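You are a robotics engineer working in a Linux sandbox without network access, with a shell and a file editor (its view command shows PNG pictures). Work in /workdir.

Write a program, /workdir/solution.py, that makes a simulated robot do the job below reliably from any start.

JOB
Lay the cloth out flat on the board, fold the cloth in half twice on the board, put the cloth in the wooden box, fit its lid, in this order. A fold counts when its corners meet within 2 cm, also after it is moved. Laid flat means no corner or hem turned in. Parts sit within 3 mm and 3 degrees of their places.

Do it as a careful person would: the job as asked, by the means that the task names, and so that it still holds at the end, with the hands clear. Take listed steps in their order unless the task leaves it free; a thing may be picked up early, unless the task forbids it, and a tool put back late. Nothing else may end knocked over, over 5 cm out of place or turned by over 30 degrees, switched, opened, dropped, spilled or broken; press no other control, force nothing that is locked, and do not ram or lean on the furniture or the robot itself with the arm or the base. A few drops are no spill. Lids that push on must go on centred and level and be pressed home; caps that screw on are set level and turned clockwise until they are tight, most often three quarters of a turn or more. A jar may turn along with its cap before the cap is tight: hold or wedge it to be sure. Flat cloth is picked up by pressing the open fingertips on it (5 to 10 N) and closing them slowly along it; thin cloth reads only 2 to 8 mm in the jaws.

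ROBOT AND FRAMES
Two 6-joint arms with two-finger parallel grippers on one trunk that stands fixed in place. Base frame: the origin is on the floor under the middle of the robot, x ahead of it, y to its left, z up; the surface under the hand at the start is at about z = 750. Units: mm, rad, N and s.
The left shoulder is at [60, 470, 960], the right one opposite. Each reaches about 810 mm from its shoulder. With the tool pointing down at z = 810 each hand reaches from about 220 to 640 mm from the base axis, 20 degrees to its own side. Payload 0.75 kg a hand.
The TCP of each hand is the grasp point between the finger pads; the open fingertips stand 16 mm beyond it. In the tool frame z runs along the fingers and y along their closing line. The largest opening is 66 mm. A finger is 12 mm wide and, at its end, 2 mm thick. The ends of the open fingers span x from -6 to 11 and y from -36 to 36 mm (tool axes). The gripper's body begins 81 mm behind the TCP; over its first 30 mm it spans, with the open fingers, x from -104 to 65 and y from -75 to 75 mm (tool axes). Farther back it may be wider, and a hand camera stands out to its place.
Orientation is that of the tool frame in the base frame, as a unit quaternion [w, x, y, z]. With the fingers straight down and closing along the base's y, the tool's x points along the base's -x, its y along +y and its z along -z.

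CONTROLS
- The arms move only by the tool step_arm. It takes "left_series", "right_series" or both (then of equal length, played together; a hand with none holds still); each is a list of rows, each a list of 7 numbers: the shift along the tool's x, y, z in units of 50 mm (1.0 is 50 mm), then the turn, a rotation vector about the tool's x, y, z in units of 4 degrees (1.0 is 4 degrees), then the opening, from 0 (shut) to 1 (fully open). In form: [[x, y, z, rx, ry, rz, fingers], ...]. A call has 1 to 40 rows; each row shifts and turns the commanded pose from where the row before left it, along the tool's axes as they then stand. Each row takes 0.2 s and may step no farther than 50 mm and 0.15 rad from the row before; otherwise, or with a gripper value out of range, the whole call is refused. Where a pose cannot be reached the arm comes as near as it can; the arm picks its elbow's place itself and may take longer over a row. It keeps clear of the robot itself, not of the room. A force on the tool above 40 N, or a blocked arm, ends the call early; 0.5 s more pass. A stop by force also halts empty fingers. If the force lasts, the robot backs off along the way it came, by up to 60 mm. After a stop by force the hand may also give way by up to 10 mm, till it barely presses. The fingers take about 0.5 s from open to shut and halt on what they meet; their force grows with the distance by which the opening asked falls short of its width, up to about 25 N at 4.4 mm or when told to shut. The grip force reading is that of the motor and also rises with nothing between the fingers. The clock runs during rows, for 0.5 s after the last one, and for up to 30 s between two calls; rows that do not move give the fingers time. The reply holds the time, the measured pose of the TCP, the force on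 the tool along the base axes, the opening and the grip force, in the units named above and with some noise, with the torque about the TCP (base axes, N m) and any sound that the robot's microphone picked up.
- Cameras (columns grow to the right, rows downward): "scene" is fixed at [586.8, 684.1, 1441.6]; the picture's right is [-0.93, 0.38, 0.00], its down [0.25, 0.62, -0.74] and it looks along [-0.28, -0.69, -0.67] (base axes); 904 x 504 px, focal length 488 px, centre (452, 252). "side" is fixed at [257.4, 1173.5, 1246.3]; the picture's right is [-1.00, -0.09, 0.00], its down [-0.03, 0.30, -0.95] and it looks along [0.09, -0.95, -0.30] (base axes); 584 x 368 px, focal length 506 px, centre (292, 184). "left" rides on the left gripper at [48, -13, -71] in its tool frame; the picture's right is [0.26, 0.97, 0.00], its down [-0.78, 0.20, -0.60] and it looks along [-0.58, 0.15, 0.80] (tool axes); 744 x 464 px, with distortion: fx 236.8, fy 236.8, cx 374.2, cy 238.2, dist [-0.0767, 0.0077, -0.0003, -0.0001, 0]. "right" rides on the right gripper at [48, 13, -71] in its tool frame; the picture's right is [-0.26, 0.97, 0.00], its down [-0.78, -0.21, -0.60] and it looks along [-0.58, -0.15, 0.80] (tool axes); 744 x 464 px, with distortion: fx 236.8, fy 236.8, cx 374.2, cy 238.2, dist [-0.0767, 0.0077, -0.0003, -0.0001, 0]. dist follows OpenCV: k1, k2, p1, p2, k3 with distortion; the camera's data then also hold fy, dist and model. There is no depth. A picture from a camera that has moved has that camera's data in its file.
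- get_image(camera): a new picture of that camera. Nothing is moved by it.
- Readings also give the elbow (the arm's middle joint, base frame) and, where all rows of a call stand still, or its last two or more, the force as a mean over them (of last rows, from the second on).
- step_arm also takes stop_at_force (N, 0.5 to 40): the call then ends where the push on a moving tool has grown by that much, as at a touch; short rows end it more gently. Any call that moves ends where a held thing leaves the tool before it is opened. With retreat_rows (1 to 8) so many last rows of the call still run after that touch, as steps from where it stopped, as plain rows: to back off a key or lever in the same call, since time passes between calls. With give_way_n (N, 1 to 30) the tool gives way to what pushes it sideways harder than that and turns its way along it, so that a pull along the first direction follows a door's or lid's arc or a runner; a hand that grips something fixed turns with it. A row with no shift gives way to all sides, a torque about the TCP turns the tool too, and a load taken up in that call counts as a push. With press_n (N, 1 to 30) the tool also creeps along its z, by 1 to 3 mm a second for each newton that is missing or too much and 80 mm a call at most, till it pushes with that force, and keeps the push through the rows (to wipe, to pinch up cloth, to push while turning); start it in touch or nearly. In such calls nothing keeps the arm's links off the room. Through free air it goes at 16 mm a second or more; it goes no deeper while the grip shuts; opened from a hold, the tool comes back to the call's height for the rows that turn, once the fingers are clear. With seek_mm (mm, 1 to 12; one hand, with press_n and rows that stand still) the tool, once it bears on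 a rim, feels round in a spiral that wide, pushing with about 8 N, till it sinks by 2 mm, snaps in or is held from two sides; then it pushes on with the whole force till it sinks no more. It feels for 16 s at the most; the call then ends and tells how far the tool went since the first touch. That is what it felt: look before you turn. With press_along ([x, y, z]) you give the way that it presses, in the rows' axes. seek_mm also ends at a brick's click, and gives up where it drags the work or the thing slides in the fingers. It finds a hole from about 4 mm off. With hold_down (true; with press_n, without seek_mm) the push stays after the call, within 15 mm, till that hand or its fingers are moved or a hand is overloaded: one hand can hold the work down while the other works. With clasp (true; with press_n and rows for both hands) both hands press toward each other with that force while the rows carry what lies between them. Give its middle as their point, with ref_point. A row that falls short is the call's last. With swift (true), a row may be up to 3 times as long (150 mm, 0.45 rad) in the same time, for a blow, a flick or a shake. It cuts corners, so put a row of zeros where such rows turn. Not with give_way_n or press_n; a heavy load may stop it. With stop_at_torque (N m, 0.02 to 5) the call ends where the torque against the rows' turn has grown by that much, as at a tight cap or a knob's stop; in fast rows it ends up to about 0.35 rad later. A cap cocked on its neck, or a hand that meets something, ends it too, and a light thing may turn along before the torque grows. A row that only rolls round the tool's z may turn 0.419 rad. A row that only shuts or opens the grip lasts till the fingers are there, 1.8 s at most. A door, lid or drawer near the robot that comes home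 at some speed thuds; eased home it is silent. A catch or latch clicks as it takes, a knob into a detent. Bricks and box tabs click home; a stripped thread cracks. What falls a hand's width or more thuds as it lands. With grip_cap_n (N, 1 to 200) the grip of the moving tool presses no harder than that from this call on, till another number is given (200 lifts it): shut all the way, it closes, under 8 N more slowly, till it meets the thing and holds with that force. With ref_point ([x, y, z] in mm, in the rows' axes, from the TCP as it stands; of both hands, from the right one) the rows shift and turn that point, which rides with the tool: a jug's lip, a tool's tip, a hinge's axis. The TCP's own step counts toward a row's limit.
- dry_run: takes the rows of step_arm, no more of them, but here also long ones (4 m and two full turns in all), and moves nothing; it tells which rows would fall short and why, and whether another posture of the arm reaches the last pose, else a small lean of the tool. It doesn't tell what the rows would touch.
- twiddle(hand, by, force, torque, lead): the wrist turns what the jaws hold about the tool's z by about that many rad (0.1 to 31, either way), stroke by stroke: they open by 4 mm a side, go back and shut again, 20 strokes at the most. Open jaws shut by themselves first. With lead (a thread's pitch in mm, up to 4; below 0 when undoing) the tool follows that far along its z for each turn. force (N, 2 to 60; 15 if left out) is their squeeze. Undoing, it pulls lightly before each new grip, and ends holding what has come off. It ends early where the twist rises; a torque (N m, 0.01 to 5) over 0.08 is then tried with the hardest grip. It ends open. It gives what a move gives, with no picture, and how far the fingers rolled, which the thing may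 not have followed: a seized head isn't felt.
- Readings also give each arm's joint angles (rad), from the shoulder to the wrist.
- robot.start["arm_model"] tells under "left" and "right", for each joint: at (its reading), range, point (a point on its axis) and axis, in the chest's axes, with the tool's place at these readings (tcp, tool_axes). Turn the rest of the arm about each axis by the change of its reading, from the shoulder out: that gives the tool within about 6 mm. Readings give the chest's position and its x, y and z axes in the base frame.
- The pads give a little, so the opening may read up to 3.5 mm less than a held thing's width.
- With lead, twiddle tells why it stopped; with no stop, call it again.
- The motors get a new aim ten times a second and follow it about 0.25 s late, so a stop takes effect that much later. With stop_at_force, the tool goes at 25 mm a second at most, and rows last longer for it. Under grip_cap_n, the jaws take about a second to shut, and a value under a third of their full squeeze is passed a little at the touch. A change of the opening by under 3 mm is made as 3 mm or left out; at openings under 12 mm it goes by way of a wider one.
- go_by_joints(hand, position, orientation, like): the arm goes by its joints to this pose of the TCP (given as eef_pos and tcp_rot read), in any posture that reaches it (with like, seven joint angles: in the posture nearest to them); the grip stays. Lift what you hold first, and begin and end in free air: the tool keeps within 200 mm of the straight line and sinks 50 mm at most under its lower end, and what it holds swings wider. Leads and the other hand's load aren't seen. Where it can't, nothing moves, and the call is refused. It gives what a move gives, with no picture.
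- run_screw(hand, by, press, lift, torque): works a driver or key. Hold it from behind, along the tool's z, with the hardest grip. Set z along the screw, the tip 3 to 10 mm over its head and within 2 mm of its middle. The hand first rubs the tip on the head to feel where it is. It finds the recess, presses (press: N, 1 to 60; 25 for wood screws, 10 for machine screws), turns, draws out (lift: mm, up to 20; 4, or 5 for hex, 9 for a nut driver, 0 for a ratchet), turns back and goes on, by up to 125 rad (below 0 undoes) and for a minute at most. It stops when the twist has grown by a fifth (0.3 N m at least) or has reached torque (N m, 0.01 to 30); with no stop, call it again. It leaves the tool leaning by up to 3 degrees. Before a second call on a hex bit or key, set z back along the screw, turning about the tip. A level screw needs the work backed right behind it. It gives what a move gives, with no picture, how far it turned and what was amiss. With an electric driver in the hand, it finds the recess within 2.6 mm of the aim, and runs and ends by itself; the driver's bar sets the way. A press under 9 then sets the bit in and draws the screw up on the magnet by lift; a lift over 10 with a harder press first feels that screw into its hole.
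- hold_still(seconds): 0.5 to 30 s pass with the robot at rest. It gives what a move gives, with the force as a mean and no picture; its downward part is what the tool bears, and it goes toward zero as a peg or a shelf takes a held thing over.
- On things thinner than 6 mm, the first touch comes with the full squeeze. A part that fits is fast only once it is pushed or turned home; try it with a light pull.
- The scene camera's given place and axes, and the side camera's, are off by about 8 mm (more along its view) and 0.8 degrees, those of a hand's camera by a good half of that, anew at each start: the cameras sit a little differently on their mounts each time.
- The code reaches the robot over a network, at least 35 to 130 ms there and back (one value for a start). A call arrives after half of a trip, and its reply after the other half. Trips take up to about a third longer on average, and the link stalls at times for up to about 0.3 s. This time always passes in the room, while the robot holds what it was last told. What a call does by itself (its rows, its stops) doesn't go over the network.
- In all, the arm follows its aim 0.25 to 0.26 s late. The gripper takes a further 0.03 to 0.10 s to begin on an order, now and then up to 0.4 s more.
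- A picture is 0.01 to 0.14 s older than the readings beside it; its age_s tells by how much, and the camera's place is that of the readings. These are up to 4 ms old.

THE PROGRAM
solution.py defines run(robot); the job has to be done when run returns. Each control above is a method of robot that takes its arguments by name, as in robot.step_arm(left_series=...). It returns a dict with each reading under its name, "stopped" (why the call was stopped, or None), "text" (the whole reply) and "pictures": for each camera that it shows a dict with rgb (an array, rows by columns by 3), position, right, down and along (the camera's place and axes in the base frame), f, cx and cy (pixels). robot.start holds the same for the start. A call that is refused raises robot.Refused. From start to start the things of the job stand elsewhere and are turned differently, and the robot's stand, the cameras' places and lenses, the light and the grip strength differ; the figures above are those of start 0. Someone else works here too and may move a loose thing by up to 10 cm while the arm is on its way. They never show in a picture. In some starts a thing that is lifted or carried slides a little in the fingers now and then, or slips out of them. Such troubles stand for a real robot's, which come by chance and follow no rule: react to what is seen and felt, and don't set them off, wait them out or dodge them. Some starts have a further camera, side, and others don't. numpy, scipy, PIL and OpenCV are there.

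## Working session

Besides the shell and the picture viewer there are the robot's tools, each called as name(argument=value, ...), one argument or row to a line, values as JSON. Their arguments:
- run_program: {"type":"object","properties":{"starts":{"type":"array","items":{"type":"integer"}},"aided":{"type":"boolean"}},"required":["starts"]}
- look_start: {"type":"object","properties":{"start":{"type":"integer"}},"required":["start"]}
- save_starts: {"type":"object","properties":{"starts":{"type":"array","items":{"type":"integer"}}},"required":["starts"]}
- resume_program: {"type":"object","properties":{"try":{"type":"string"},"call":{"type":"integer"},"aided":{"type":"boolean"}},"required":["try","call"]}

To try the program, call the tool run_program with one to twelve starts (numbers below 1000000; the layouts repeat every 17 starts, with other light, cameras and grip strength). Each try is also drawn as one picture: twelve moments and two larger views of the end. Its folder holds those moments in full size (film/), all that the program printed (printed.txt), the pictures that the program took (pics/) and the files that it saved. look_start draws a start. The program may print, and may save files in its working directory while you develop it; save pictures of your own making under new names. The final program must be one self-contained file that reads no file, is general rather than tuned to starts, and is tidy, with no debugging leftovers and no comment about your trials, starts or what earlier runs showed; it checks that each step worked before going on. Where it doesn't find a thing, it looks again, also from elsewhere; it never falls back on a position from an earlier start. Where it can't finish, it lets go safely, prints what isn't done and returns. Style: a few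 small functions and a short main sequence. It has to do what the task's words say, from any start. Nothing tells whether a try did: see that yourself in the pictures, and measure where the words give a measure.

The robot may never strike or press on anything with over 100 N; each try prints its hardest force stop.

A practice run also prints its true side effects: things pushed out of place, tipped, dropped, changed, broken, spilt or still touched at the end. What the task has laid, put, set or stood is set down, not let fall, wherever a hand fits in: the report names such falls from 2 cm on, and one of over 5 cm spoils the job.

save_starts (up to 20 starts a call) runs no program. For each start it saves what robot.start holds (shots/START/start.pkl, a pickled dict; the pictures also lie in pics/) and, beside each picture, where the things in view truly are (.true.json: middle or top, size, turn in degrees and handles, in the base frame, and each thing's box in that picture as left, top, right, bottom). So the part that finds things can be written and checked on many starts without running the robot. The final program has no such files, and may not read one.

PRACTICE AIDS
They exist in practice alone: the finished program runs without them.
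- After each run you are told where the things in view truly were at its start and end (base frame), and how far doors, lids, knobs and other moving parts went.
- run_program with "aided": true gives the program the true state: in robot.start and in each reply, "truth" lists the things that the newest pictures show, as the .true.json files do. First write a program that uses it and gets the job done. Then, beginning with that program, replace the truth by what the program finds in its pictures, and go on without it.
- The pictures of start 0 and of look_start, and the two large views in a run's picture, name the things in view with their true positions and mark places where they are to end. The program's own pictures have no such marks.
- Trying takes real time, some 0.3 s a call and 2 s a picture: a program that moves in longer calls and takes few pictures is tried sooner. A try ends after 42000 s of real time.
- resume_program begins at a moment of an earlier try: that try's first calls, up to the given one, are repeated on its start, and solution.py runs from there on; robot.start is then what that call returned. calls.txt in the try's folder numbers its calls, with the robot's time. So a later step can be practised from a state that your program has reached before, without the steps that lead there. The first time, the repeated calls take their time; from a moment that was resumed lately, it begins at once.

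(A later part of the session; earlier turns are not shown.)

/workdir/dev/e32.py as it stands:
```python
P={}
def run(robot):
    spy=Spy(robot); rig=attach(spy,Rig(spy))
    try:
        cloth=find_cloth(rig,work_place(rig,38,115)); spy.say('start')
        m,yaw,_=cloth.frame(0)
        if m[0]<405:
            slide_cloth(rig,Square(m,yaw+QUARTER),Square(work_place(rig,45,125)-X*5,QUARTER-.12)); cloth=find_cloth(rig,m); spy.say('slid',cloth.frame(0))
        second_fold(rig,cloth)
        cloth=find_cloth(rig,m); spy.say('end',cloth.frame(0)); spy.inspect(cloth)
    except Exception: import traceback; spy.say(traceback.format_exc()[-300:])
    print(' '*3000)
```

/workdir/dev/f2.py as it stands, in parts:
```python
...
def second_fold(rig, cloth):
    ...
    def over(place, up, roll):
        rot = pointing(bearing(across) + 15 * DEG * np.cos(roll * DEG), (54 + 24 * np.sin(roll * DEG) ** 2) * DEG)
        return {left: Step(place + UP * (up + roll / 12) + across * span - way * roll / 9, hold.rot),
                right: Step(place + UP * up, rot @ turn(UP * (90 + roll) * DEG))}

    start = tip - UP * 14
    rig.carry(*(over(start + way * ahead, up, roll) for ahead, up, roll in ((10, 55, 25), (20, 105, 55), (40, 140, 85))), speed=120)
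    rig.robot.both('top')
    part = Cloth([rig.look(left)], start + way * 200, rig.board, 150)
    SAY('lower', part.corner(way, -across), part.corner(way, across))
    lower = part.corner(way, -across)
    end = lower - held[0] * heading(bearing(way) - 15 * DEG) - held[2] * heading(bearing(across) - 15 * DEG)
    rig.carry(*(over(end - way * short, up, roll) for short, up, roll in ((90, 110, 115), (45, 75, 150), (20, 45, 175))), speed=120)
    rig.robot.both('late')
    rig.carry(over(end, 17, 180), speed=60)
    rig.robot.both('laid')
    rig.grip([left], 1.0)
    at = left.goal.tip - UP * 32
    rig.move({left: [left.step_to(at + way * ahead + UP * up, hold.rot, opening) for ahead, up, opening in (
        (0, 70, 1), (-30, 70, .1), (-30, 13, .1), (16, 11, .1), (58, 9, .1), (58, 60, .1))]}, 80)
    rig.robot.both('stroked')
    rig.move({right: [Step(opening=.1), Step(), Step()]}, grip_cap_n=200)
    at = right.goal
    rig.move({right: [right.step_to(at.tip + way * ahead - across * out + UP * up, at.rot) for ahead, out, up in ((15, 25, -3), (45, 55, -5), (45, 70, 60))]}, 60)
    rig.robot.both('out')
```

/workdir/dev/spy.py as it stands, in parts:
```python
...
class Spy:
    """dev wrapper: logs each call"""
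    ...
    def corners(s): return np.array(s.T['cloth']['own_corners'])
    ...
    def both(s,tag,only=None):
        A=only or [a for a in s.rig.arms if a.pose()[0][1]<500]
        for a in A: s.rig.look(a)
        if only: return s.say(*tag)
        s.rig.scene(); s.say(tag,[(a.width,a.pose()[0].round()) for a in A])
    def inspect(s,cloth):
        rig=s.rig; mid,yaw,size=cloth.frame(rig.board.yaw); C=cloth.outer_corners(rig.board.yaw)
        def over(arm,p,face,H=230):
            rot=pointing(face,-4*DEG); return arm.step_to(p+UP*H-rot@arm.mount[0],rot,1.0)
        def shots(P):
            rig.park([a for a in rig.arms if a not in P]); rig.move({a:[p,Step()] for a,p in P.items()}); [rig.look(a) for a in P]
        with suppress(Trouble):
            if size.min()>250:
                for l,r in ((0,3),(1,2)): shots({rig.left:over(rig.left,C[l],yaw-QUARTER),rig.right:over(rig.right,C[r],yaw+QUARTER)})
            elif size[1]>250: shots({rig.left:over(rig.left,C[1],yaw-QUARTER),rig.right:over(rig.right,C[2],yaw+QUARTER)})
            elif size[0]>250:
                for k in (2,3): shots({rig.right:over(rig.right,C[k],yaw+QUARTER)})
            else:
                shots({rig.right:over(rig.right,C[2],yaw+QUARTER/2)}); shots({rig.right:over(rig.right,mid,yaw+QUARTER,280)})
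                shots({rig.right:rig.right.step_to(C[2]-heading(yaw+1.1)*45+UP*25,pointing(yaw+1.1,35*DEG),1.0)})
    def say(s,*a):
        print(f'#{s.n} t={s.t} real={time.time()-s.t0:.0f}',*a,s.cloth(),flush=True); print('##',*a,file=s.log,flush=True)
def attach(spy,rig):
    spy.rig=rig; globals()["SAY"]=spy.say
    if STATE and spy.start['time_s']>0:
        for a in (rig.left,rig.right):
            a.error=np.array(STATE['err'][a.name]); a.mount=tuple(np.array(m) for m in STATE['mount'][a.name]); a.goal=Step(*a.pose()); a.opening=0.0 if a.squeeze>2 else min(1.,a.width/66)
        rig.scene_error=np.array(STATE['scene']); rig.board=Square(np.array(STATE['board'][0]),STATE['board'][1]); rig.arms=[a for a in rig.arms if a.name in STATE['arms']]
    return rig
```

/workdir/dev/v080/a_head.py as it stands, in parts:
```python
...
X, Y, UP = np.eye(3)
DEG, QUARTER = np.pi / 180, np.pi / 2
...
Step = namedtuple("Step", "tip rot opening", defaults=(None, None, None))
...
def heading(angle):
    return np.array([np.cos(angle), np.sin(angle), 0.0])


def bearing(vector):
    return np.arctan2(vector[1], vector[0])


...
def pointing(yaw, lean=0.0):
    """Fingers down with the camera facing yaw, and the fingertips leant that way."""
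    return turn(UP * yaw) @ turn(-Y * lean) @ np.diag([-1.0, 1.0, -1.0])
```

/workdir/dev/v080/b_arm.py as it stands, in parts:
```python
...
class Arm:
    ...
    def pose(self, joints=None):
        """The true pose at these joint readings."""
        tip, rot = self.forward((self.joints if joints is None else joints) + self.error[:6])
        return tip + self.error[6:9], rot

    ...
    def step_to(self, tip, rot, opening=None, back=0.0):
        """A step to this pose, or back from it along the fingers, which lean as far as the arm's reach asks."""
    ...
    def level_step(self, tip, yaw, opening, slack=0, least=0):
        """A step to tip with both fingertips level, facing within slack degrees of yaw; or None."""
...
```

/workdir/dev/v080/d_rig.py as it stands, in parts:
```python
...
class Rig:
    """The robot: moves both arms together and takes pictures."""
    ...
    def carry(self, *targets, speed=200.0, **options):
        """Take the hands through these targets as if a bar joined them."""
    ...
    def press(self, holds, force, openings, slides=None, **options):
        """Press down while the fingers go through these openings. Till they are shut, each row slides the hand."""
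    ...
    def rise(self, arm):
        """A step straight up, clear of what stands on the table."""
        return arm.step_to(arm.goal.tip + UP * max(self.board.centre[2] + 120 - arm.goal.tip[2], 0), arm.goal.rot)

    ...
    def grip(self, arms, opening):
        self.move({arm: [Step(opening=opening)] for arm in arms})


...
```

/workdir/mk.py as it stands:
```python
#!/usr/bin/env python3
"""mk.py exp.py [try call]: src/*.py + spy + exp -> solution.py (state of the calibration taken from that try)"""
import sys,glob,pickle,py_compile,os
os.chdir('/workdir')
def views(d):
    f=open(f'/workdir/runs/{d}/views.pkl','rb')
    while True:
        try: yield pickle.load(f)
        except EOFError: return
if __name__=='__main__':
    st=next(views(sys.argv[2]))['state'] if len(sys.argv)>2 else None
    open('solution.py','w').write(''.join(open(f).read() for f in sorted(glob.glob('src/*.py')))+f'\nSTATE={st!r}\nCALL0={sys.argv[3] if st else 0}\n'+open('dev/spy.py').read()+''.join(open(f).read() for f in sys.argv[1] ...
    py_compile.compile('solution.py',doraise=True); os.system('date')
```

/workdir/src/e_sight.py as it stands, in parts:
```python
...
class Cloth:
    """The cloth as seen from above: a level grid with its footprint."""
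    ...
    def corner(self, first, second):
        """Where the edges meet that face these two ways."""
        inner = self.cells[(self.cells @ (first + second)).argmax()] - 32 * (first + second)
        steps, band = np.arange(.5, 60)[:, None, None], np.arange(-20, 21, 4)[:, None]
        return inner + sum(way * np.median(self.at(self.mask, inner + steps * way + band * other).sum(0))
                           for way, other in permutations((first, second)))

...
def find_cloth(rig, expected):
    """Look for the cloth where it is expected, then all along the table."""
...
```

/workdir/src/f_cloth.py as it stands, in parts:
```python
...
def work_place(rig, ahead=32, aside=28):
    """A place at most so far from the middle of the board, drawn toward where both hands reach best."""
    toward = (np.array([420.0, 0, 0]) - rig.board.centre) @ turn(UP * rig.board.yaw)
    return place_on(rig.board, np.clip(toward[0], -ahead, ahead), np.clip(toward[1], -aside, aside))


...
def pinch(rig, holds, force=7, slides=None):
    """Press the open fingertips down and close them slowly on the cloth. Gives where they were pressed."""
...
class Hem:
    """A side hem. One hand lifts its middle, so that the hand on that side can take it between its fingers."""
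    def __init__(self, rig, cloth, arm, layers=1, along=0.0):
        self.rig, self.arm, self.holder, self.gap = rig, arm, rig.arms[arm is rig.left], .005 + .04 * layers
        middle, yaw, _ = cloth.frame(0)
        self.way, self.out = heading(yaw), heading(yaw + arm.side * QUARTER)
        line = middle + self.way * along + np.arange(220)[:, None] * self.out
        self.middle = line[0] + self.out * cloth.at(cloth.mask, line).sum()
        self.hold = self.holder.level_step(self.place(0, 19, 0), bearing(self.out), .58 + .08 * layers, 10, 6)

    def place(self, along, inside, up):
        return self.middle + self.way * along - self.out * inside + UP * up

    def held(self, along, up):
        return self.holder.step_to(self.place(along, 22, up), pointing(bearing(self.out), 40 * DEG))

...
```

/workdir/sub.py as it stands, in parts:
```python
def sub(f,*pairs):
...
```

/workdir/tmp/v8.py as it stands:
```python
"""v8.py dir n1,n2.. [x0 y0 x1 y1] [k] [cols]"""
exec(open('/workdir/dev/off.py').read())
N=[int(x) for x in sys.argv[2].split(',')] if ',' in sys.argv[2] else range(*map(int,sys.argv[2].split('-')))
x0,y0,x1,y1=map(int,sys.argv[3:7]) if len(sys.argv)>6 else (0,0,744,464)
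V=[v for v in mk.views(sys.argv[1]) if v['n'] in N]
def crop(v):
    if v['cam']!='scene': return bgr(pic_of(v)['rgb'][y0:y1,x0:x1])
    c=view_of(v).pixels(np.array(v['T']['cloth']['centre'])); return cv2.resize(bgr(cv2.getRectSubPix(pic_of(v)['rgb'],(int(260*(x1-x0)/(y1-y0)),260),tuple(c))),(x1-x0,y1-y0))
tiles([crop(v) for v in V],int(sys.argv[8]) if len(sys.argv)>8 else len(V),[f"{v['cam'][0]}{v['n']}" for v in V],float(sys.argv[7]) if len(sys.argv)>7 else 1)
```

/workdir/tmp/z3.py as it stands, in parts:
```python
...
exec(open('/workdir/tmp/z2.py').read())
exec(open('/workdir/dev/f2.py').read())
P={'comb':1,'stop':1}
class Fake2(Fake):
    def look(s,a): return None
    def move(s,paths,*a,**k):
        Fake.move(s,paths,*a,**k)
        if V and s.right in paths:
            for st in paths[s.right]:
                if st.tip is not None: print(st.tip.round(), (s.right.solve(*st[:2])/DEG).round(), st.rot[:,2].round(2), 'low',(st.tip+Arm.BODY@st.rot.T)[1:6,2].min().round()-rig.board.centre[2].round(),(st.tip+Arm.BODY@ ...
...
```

resume_program(
  try="080_start11",
  call=160,
  aided=true,
)

```text
start 11: the program ran to its end; ended at 477 s after 88 calls; force stops 0; side effects: none; picture: runs/084_start11/film.png
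truly, at the start (base frame, mm): cloth middle [427.0, 307.0, 763.0], its own corners [[422.0, 394.0, 749.0], [361.0, 345.0, 761.0], [510.0, 234.0, 749.0], [477.0, 372.0, 751.0]], 25% lying open; board top [431.0, -74.0, 754.0], turned -92.0 degrees; cloth box top [329.0, -421.0, 754.0], turned -92.0 degrees; wooden lid middle [579.0, -428.0, 770.0], turned -96.0 degrees; wooden box middle [329.0, -421.0, 770.0], turned -92.0 degrees; sage jar middle [790.0, -243.0, 795.0], turned -90.0 degrees; cassia jar middle [806.0, -330.0, 803.0], turned -111.0 degrees; orris jar middle [802.0, -429.0, 786.0], turned -104.0 degrees
truly, at the end (base frame, mm): cloth middle [468.0, -12.0, 759.0], its own corners [[532.0, -85.0, 757.0], [527.0, -87.0, 756.0], [558.0, -78.0, 755.0], [544.0, -93.0, 759.0]], 28% lying open; board top [431.0, -74.0, 754.0], turned -92.0 degrees; cloth box top [329.0, -421.0, 754.0], turned -92.0 degrees; wooden lid middle [579.0, -428.0, 770.0], turned -96.0 degrees; wooden box middle [329.0, -421.0, 770.0], turned -92.0 degrees; laurel jar middle [802.0, -117.0, 786.0], turned -92.0 degrees; sage jar middle [790.0, -243.0, 795.0], turned -90.0 degrees
```

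```bash
cd /workdir && ./pt
```

```text
#166 start [[550,-64,759],[544,-66,758],[233,-50,759],[239,-61,757]] open=0.5 top=768.0
#177 slid [418.3,6.2,756.3],0.07058959805082897,[320.2,157. ] [[584,-54,759],[578,-57,758],[264,-72,759],[271,-82,757]] open=0.51 top=768.0
#187 under 3.8 [[549,-91,759],[542,-92,758],[307,-109,759],[328,-117,757]] open=0.44 top=823.0
#190 bit 4.9 0.2 [[549,-91,758],[543,-92,758],[318,-107,760],[331,-108,770]] open=0.42 top=813.0
#195 'gripped',11.2 [3.8,[430,-49,783],2.4,[328,-60,775]] [[549,-91,758],[543,-92,758],[300,-98,788],[316,-104,797]] open=0.43 top=805.0
#201 unpinched [39.7,[422,-55,758],2.4,[300,-43,771]] [[566,-85,759],[559,-86,758],[274,-77,788],[288,-81,804]] open=0.47 top=804.0
#204 crease corner [250.9 63.5 756.3] held [ 35.7 -0. -38.7] [[44.0,4.0,-24.0],[33.0,12.0,-41.0]] [[566,-83,759],[561,-84,758],[268,-75,788],[282,-79,805]] open=0.47 top=805.0
#211 pinched [8.4,[289,41,758],2.4,[294,-40,772]] [[566,-80,759],[561,-82,758],[270,-67,796],[281,-76,807]] open=0.45 top=807.0
#216 top [3.8,[325,43,904],2.4,[340,-40,898]] [[533,-84,759],[528,-86,758],[339,-59,952],[349,-75,942]] open=0.33 top=952.0
#217 lower [529.4 -86.6 756.3] [534.4 64.7 756.3] [[533,-84,759],[528,-86,758],[339,-59,952],[349,-75,942]] open=0.33 top=952.0
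#221 late [3.8,[457,38,816],2.4,[477,-39,804]] [[532,-85,759],[527,-86,758],[515,-49,846],[505,-72,838]] open=0.23 top=846.0
#225 laid [3.8,[474,39,790],2.4,[495,-35,776]] [[532,-84,759],[527,-86,758],[535,-47,815],[524,-71,807]] open=0.24 top=815.0
#230 stroked [5.7,[535,47,818],2.4,[503,-44,774]] [[532,-85,759],[527,-86,758],[548,-72,797],[530,-85,798]] open=0.27 top=801.0
#235 out [5.7,[535,47,818],6.5,[ 551,-110,833]] [[532,-85,757],[527,-87,756],[558,-78,755],[544,-93,759]] open=0.28 top=775.0
#239 end [473.2,-11.6,756.3],0.0,[172,162] [[532,-85,757],[527,-87,756],[558,-78,755],[544,-93,759]] open=0.28 top=775.0
l161 l165 r166 l176 r177 r187 r190 l193 r194 s195 l199 r200 s201 l204 l209 r210 s211 l214 r215 s216 l217 l219 r220 s221 l223 r224 s225 l228 r229 s230 l233 r234 s235 l238 r239 r242 r245 r248 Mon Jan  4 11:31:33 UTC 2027
```

```bash
cd /workdir && python3 tmp/v8.py 084_start11 187,194,200,204,217,219,223,224,229,242,245,248 72 0 672 400 0.62 4
```

```text
(no output)
```

View /workdir/tmp/a.png

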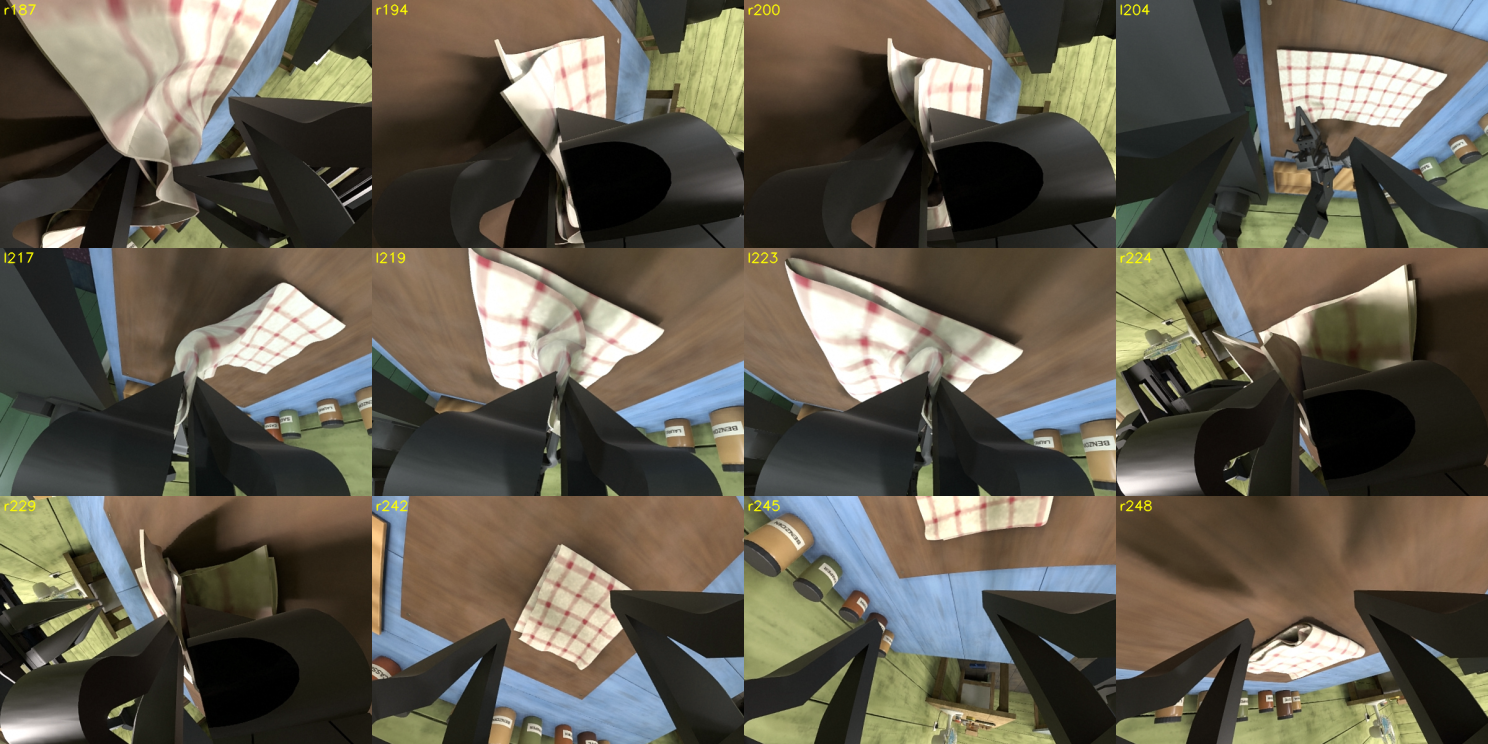

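```bash
cd /workdir; python3 - <<'E'
from sub import sub
sub('src/f_cloth.py','.58 + .08 * layers','.65')
sub('dev/f2.py',("    end = lower - held[0]","    rig.robot.both('out')"),'''    reach = held[0] * heading(bearing(way) - 15 * DEG) + held[2] * heading(bearing(across) - 15 * DEG)
    rig.carry(*(over(lower - reach - way * short, up, roll) for short, up, roll in (
        (90, 110, 115), (45, 75, 150), (20, 45, 175), (6, 20, 180))), speed=100)
    rig.robot.both('laid')
    rig.grip([left], 1.0)
    at = left.goal.tip - UP * 35
    rig.move({left: [left.step_to(at + way * ahead + UP * up, hold.rot, opening) for ahead, up, opening in (
        (0, 70, 1), (-30, 70, .1), (-30, 19, .1), (16, 18, .1), (58, 16, .1), (58, 60, .1))]}, 80)
    rig.robot.both('stroked')
    part = Cloth([rig.look(right)], lower, rig.board, 60)
    SAY('own', part.corner(way, -across), part.cells[(part.cells @ (way - across)).argmax()])
    end = over(lower - reach, 15, 180)[right]
    rig.move({right: [end]}, 40)
    rig.robot.both(('end', right.pose()[0], end.tip), [right])
    rig.move({right: [Step(end.tip + UP * 4 + across * 3, end.rot, .2), Step(), Step()]}, grip_cap_n=200)
    rig.move({right: [right.step_to(end.tip - across * out + UP * up, end.rot) for out, up in ((25, 2), (65, 0), (75, 60))]}, 60)
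''')
sub('dev/spy.py',("                shots({rig.right:over(rig.right,C[2],yaw+QUARTER/2)})","    def say"),'''                shots({rig.right:rig.right.step_to(C[3]-heading(yaw+1.3)*25+UP*35,pointing(yaw+1.3,40*DEG),1.0)})
''')
E
./mk.py dev/f2.py+dev/e32.py 080_start11 160
```

```text
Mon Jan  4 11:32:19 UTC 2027
```

resume_program(
  try="080_start11",
  call=160,
  aided=true,
)

```text
start 11: the program ran to its end; ended at 480 s after 83 calls; force stops 0; side effects: none; picture: runs/085_start11/film.png
truly, at the start (base frame, mm): cloth middle [427.0, 307.0, 763.0], its own corners [[422.0, 394.0, 749.0], [361.0, 345.0, 761.0], [510.0, 234.0, 749.0], [477.0, 372.0, 751.0]], 25% lying open; board top [431.0, -74.0, 754.0], turned -92.0 degrees; cloth box top [329.0, -421.0, 754.0], turned -92.0 degrees; wooden lid middle [579.0, -428.0, 770.0], turned -96.0 degrees; wooden box middle [329.0, -421.0, 770.0], turned -92.0 degrees; sage jar middle [790.0, -243.0, 795.0], turned -90.0 degrees; cassia jar middle [806.0, -330.0, 803.0], turned -111.0 degrees; orris jar middle [802.0, -429.0, 786.0], turned -104.0 degrees
truly, at the end (base frame, mm): cloth middle [456.0, -12.0, 764.0], its own corners [[514.0, -106.0, 755.0], [533.0, -85.0, 758.0], [383.0, -15.0, 756.0], [546.0, -98.0, 759.0]], 28% lying open; board top [431.0, -74.0, 754.0], turned -92.0 degrees; cloth box top [329.0, -421.0, 754.0], turned -92.0 degrees; wooden lid middle [579.0, -428.0, 770.0], turned -96.0 degrees; laurel jar middle [802.0, -117.0, 786.0], turned -92.0 degrees; sage jar middle [790.0, -243.0, 795.0], turned -90.0 degrees; benzoin jar middle [819.0, -19.0, 803.0], turned -75.0 degrees; cassia jar middle [806.0, -330.0, 803.0], turned -111.0 degrees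; wooden box middle [329.0, -421.0, 770.0], turned -92.0 degrees; juniper jar middle [815.0, 66.0, 795.0], turned -104.0 degrees; orris jar middle [802.0, -429.0, 786.0], turned -104.0 degrees; myrrh jar middle [804.0, 168.0, 786.0], turned -112.0 degrees
```

```bash
cd /workdir && ./pt
```

```text
#166 start [[550,-64,759],[544,-66,758],[233,-50,759],[239,-61,757]] open=0.5 top=768.0
#177 slid [417.3,3.7,756.3],0.041642576641672854,[322.1,159.4] [[578,-62,759],[572,-64,758],[260,-70,759],[268,-80,758]] open=0.5 top=768.0
#189 under 2.7 [[536,-99,755],[556,-78,759],[284,-94,759],[305,-104,755]] open=0.48 top=819.0
#192 bit 6.5 0.0 [[539,-99,755],[558,-78,759],[283,-93,760],[308,-103,761]] open=0.47 top=809.0
#197 'gripped',10.9 [2.7,[427,-52,783],1.9,[325,-61,775]] [[539,-99,755],[558,-78,759],[282,-93,761],[300,-99,777]] open=0.47 top=801.0
#203 unpinched [39.4,[419,-59,759],1.9,[300,-44,773]] [[535,-104,755],[554,-83,759],[268,-84,762],[272,-80,778]] open=0.48 top=793.0
#206 crease corner [251.4 72.9 756.3] held [ 46.5 0. -13.7] [[49.0,-22.0,-13.0],[48.0,-1.0,-15.0]] [[533,-105,755],[553,-84,759],[265,-83,762],[261,-73,780]] open=0.49 top=795.0
#213 pinched [10.0,[288,49,757],1.9,[292,-40,773]] [[534,-105,755],[553,-83,759],[255,-71,761],[259,-70,786]] open=0.46 top=795.0
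#218 top [10.0,[327,51,906],1.9,[339,-42,899]] [[512,-105,755],[533,-85,759],[323,-49,816],[322,-61,943]] open=0.37 top=943.0
#219 lower [542.7 -99.1 756.3] [553. 60.5 756.3] [[512,-105,755],[533,-85,759],[329,-47,815],[322,-61,943]] open=0.37 top=943.0
#223 laid [9.7,[472,17,795],1.9,[496,-77,778]] [[512,-105,755],[533,-85,759],[383,-12,757],[537,-92,811]] open=0.28 top=812.0
#228 stroked [5.9,[529,19,817],1.9,[496,-76,778]] [[512,-105,755],[533,-85,759],[383,-15,756],[539,-89,809]] open=0.28 top=809.0
#229 own [501.4 -24.4 756.3] [534.7 -55.1 756.3] [[512,-105,755],[533,-85,759],[383,-15,756],[539,-89,809]] open=0.28 top=809.0
#231 end [500.3 -76.3 772.8] [500.3 -75.5 771.3] [[512,-105,755],[533,-85,759],[383,-15,756],[543,-88,804]] open=0.28 top=804.0
#236 out [5.9,[529,19,818],12.7,[ 504,-151,831]] [[514,-106,755],[533,-85,758],[383,-15,756],[546,-98,759]] open=0.28 top=795.0
#240 end [447.9,-15.2,756.3],-0.10257990518378102,[206.2,171.2] [[514,-106,755],[533,-85,758],[383,-15,756],[546,-98,759]] open=0.28 top=795.0
l161 l165 r166 l176 r177 r189 r192 l195 r196 s197 l201 r202 s203 l206 l211 r212 s213 l216 r217 s218 l219 l221 r222 s223 l226 r227 s228 r229 r231 l234 r235 s236 l239 r240 r243 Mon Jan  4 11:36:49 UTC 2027
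```

```bash
cd /workdir; cat > dev/e34.py <<'E'
P={}
def run(robot):
    spy=Spy(robot); rig=attach(spy,Rig(spy)); left,right=rig.arms
    try:
        cloth=find_cloth(rig,work_place(rig,38,115)); spy.say('start')
        for along in (0,-50,40,-100,-20):
            hem=Hem(rig,cloth,right,2,along)
            hold={left:left.level_step(hem.place(0,25,0),bearing(hem.out),1.0,10,24)}
            rig.move({left:[Step(hold[left].tip+UP*up,hold[left].rot,1.0) for up in (60,20,7)],right:[right.step_to(hem.place(0,-30,up),pointing(QUARTER,50*DEG),1.0) for up in (150,60,25)]},130)
            rig.press(hold,14,[1.0]*10)
            rig.press(hold,14,[.92,.84,.76,.68,.6,.55,.55])
            spy.both(('arch',along,left.width),[right])
            rig.press(hold,14,[.65,.75,.85,1,1])
            rig.move({left:[rig.rise(left)]})
            spy.both(('flat',),[right])
    except Exception: import traceback; spy.say(traceback.format_exc()[-300:])
    print(' '*3000)
E
./mk.py dev/e34.py 080_start11 160
```

```text
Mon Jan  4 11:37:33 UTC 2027
```

resume_program(
  try="080_start11",
  call=160,
  aided=true,
)

```text
start 11: the program ran to its end; ended at 433 s after 46 calls; force stops 0; side effects: none; picture: runs/086_start11/film.png
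truly, at the start (base frame, mm): cloth middle [427.0, 307.0, 763.0], its own corners [[422.0, 394.0, 749.0], [361.0, 345.0, 761.0], [510.0, 234.0, 749.0], [477.0, 372.0, 751.0]], 25% lying open; board top [431.0, -74.0, 754.0], turned -92.0 degrees; cloth box top [329.0, -421.0, 754.0], turned -92.0 degrees; wooden lid middle [579.0, -428.0, 770.0], turned -96.0 degrees; wooden box middle [329.0, -421.0, 770.0], turned -92.0 degrees; sage jar middle [790.0, -243.0, 795.0], turned -90.0 degrees; cassia jar middle [806.0, -330.0, 803.0], turned -111.0 degrees; orris jar middle [802.0, -429.0, 786.0], turned -104.0 degrees
truly, at the end (base frame, mm): cloth middle [405.0, -30.0, 758.0], its own corners [[550.0, -99.0, 759.0], [543.0, -101.0, 758.0], [259.0, -102.0, 760.0], [266.0, -113.0, 757.0]], 46% lying open; board top [431.0, -74.0, 754.0], turned -92.0 degrees; cloth box top [329.0, -421.0, 754.0], turned -92.0 degrees; wooden lid middle [579.0, -428.0, 770.0], turned -96.0 degrees; wooden box middle [329.0, -421.0, 770.0], turned -92.0 degrees; laurel jar middle [802.0, -117.0, 786.0], turned -92.0 degrees; sage jar middle [790.0, -243.0, 795.0], turned -90.0 degrees; benzoin jar middle [819.0, -19.0, 803.0], turned -75.0 degrees
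```

```bash
cd /workdir && ./pt; python3 tmp/v8.py 086_start11 167-260 222 40 522 220 1 5
```

```text
#166 start [[550,-64,759],[544,-66,758],[233,-50,759],[239,-61,757]] open=0.5 top=768.0
#170 arch 0 36.2 [[537,-80,759],[530,-81,758],[248,-69,759],[255,-80,757]] open=0.46 top=774.0
#174 flat [[553,-73,759],[547,-75,758],[245,-67,759],[251,-78,757]] open=0.5 top=768.0
#178 arch -50 35.6 [[545,-82,759],[539,-84,758],[263,-82,760],[271,-92,757]] open=0.46 top=776.0
#182 flat [[551,-81,759],[545,-83,758],[253,-80,759],[261,-91,757]] open=0.49 top=770.0
#186 arch 40 34.6 [[534,-103,759],[527,-103,758],[256,-86,759],[263,-96,757]] open=0.46 top=771.0
#190 flat [[552,-98,759],[545,-99,758],[256,-86,760],[263,-96,757]] open=0.48 top=771.0
#194 arch -100 34.8 [[556,-95,759],[549,-97,758],[265,-91,755],[273,-103,762]] open=0.47 top=780.0
#198 flat [[556,-95,759],[549,-97,758],[260,-95,758],[267,-105,757]] open=0.48 top=772.0
#202 arch -20 35.9 [[549,-97,759],[542,-99,758],[265,-101,761],[272,-112,757]] open=0.45 top=779.0
#206 flat [[550,-99,759],[543,-101,758],[259,-102,760],[266,-113,757]] open=0.46 top=773.0
l161 l165 r166 r170 r174 r178 r182 r186 r190 r194 r198 r202 r206 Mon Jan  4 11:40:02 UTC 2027
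```

View /workdir/tmp/a.png

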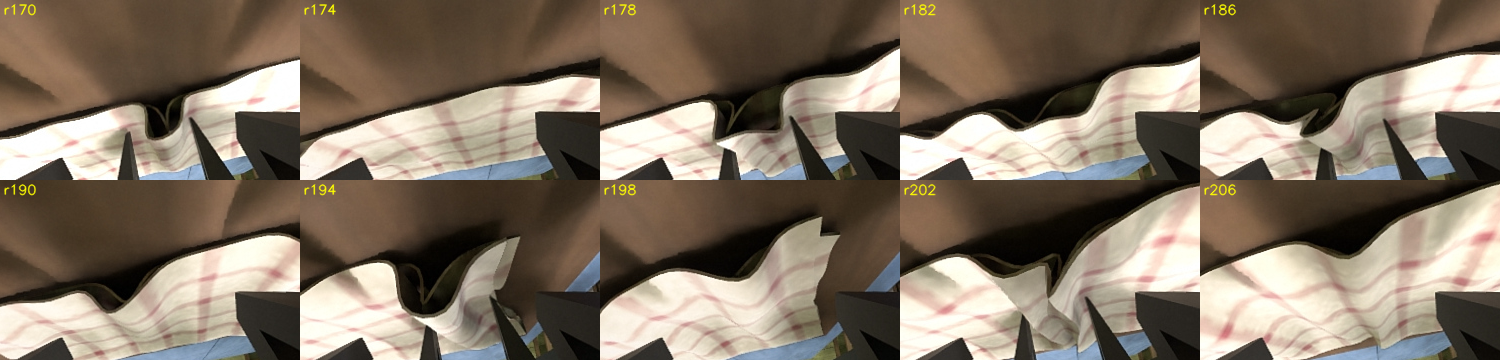

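```bash
cd /workdir; cat > dev/e34.py <<'E'
P={}
def run(robot):
    spy=Spy(robot); rig=attach(spy,Rig(spy)); left,right=rig.arms
    def say(*a):
        rig.look(right); C=spy.corners(); print(spy.n,*a,C[0]-C[1],C[2]-C[3],C[0],C[2])
    try:
        for along,op in ((0,1.0),(0,.88),(-30,1.0),(38,1.0),(-60,.88),(70,.88)):
            cloth=find_cloth(rig,work_place(rig,38,115))
            hem=Hem(rig,cloth,right,2,along)
            hold={left:left.level_step(hem.place(0,22,0),bearing(hem.out),op,10,12)}
            pinch(rig,hold,14); w=left.width
            rig.move({left:[hem.held(0,36)],right:[right.step_to(hem.place(0,-50,up),pointing(QUARTER,50*DEG),1.0) for up in (150,60,25)]},130)
            say('tent',along,op,w,left.width)
            rig.move({left:[Step(hold[left].tip+UP*10,hold[left].rot)]},100)
            rig.press(hold,10,[0]*6+list(np.linspace(.2,op,8)))
            rig.move({left:[rig.rise(left)]})
            say('flat')
    except Exception: import traceback; spy.say(traceback.format_exc()[-300:])
    print(' '*3000)
E
./mk.py dev/e34.py 080_start11 160
```

```text
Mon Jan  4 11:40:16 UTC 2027
```

resume_program(
  try="080_start11",
  call=160,
  aided=true,
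)

```text
start 11: the program ran to its end; ended at 460 s after 52 calls; force stops 1, the hardest at 40 N; side effects: none; picture: runs/087_start11/film.png
truly, at the start (base frame, mm): cloth middle [427.0, 307.0, 763.0], its own corners [[422.0, 394.0, 749.0], [361.0, 345.0, 761.0], [510.0, 234.0, 749.0], [477.0, 372.0, 751.0]], 25% lying open; board top [431.0, -74.0, 754.0], turned -92.0 degrees; cloth box top [329.0, -421.0, 754.0], turned -92.0 degrees; wooden lid middle [579.0, -428.0, 770.0], turned -96.0 degrees; wooden box middle [329.0, -421.0, 770.0], turned -92.0 degrees; sage jar middle [790.0, -243.0, 795.0], turned -90.0 degrees; cassia jar middle [806.0, -330.0, 803.0], turned -111.0 degrees; orris jar middle [802.0, -429.0, 786.0], turned -104.0 degrees
truly, at the end (base frame, mm): cloth middle [401.0, -37.0, 759.0], its own corners [[534.0, -115.0, 756.0], [514.0, -120.0, 761.0], [266.0, -127.0, 760.0], [312.0, -133.0, 755.0]], 46% lying open; board top [431.0, -74.0, 754.0], turned -92.0 degrees; cloth box top [329.0, -421.0, 754.0], turned -92.0 degrees; wooden lid middle [579.0, -428.0, 770.0], turned -96.0 degrees; wooden box middle [329.0, -421.0, 770.0], turned -92.0 degrees; sage jar middle [790.0, -243.0, 795.0], turned -90.0 degrees; laurel jar middle [802.0, -117.0, 786.0], turned -92.0 degrees; benzoin jar middle [819.0, -19.0, 803.0], turned -75.0 degrees
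```

```bash
cd /workdir && ./pt | head -n -1; python3 tmp/v8.py 087_start11 $(grep -E 'tent' runs/087_start11/printed.txt | awk '{printf "%s,",$1}')0 172 40 572 260 1 3
```

```text
174 tent 0 1.0 10.3 9.7 [ 3. -1. 2] [-32. 19. 5] [517. -94. 759] [252. -75. 760]
179 flat [16. 1. -2] [-33. 24. 6] [517. -97. 756] [237. -69. 761]
190 tent 0 0.88 3.5 3.0 [20. 4. -3] [-54. 11. -1] [521. -98. 756] [ 277. -112. 761]
195 flat [18. 6. -4] [-48. 15. 5] [548. -91. 756] [ 263. -112. 760]
208 tent -30 1.0 5.1 4.9 [22. 2. -4] [-37. -21. -34] [ 505. -134. 756] [ 313. -143. 778]
#212 .riseleft]}
 ~~~~~~~~^^^^^^^^^^^^^^^^^^^^^^^^^
 File "solution.py",line 408,in move
 raise Troublestopped
<run_path>.Trouble: stopped in row 4 left hand: the force on the tool passed its limit at 40 N the readings are from after the stop; the commanded pose is now the measured one
 [[534,-115,756],[514,-120,761],[266,-127,760],[312,-133,755]] open=0.46 top=779.0
```

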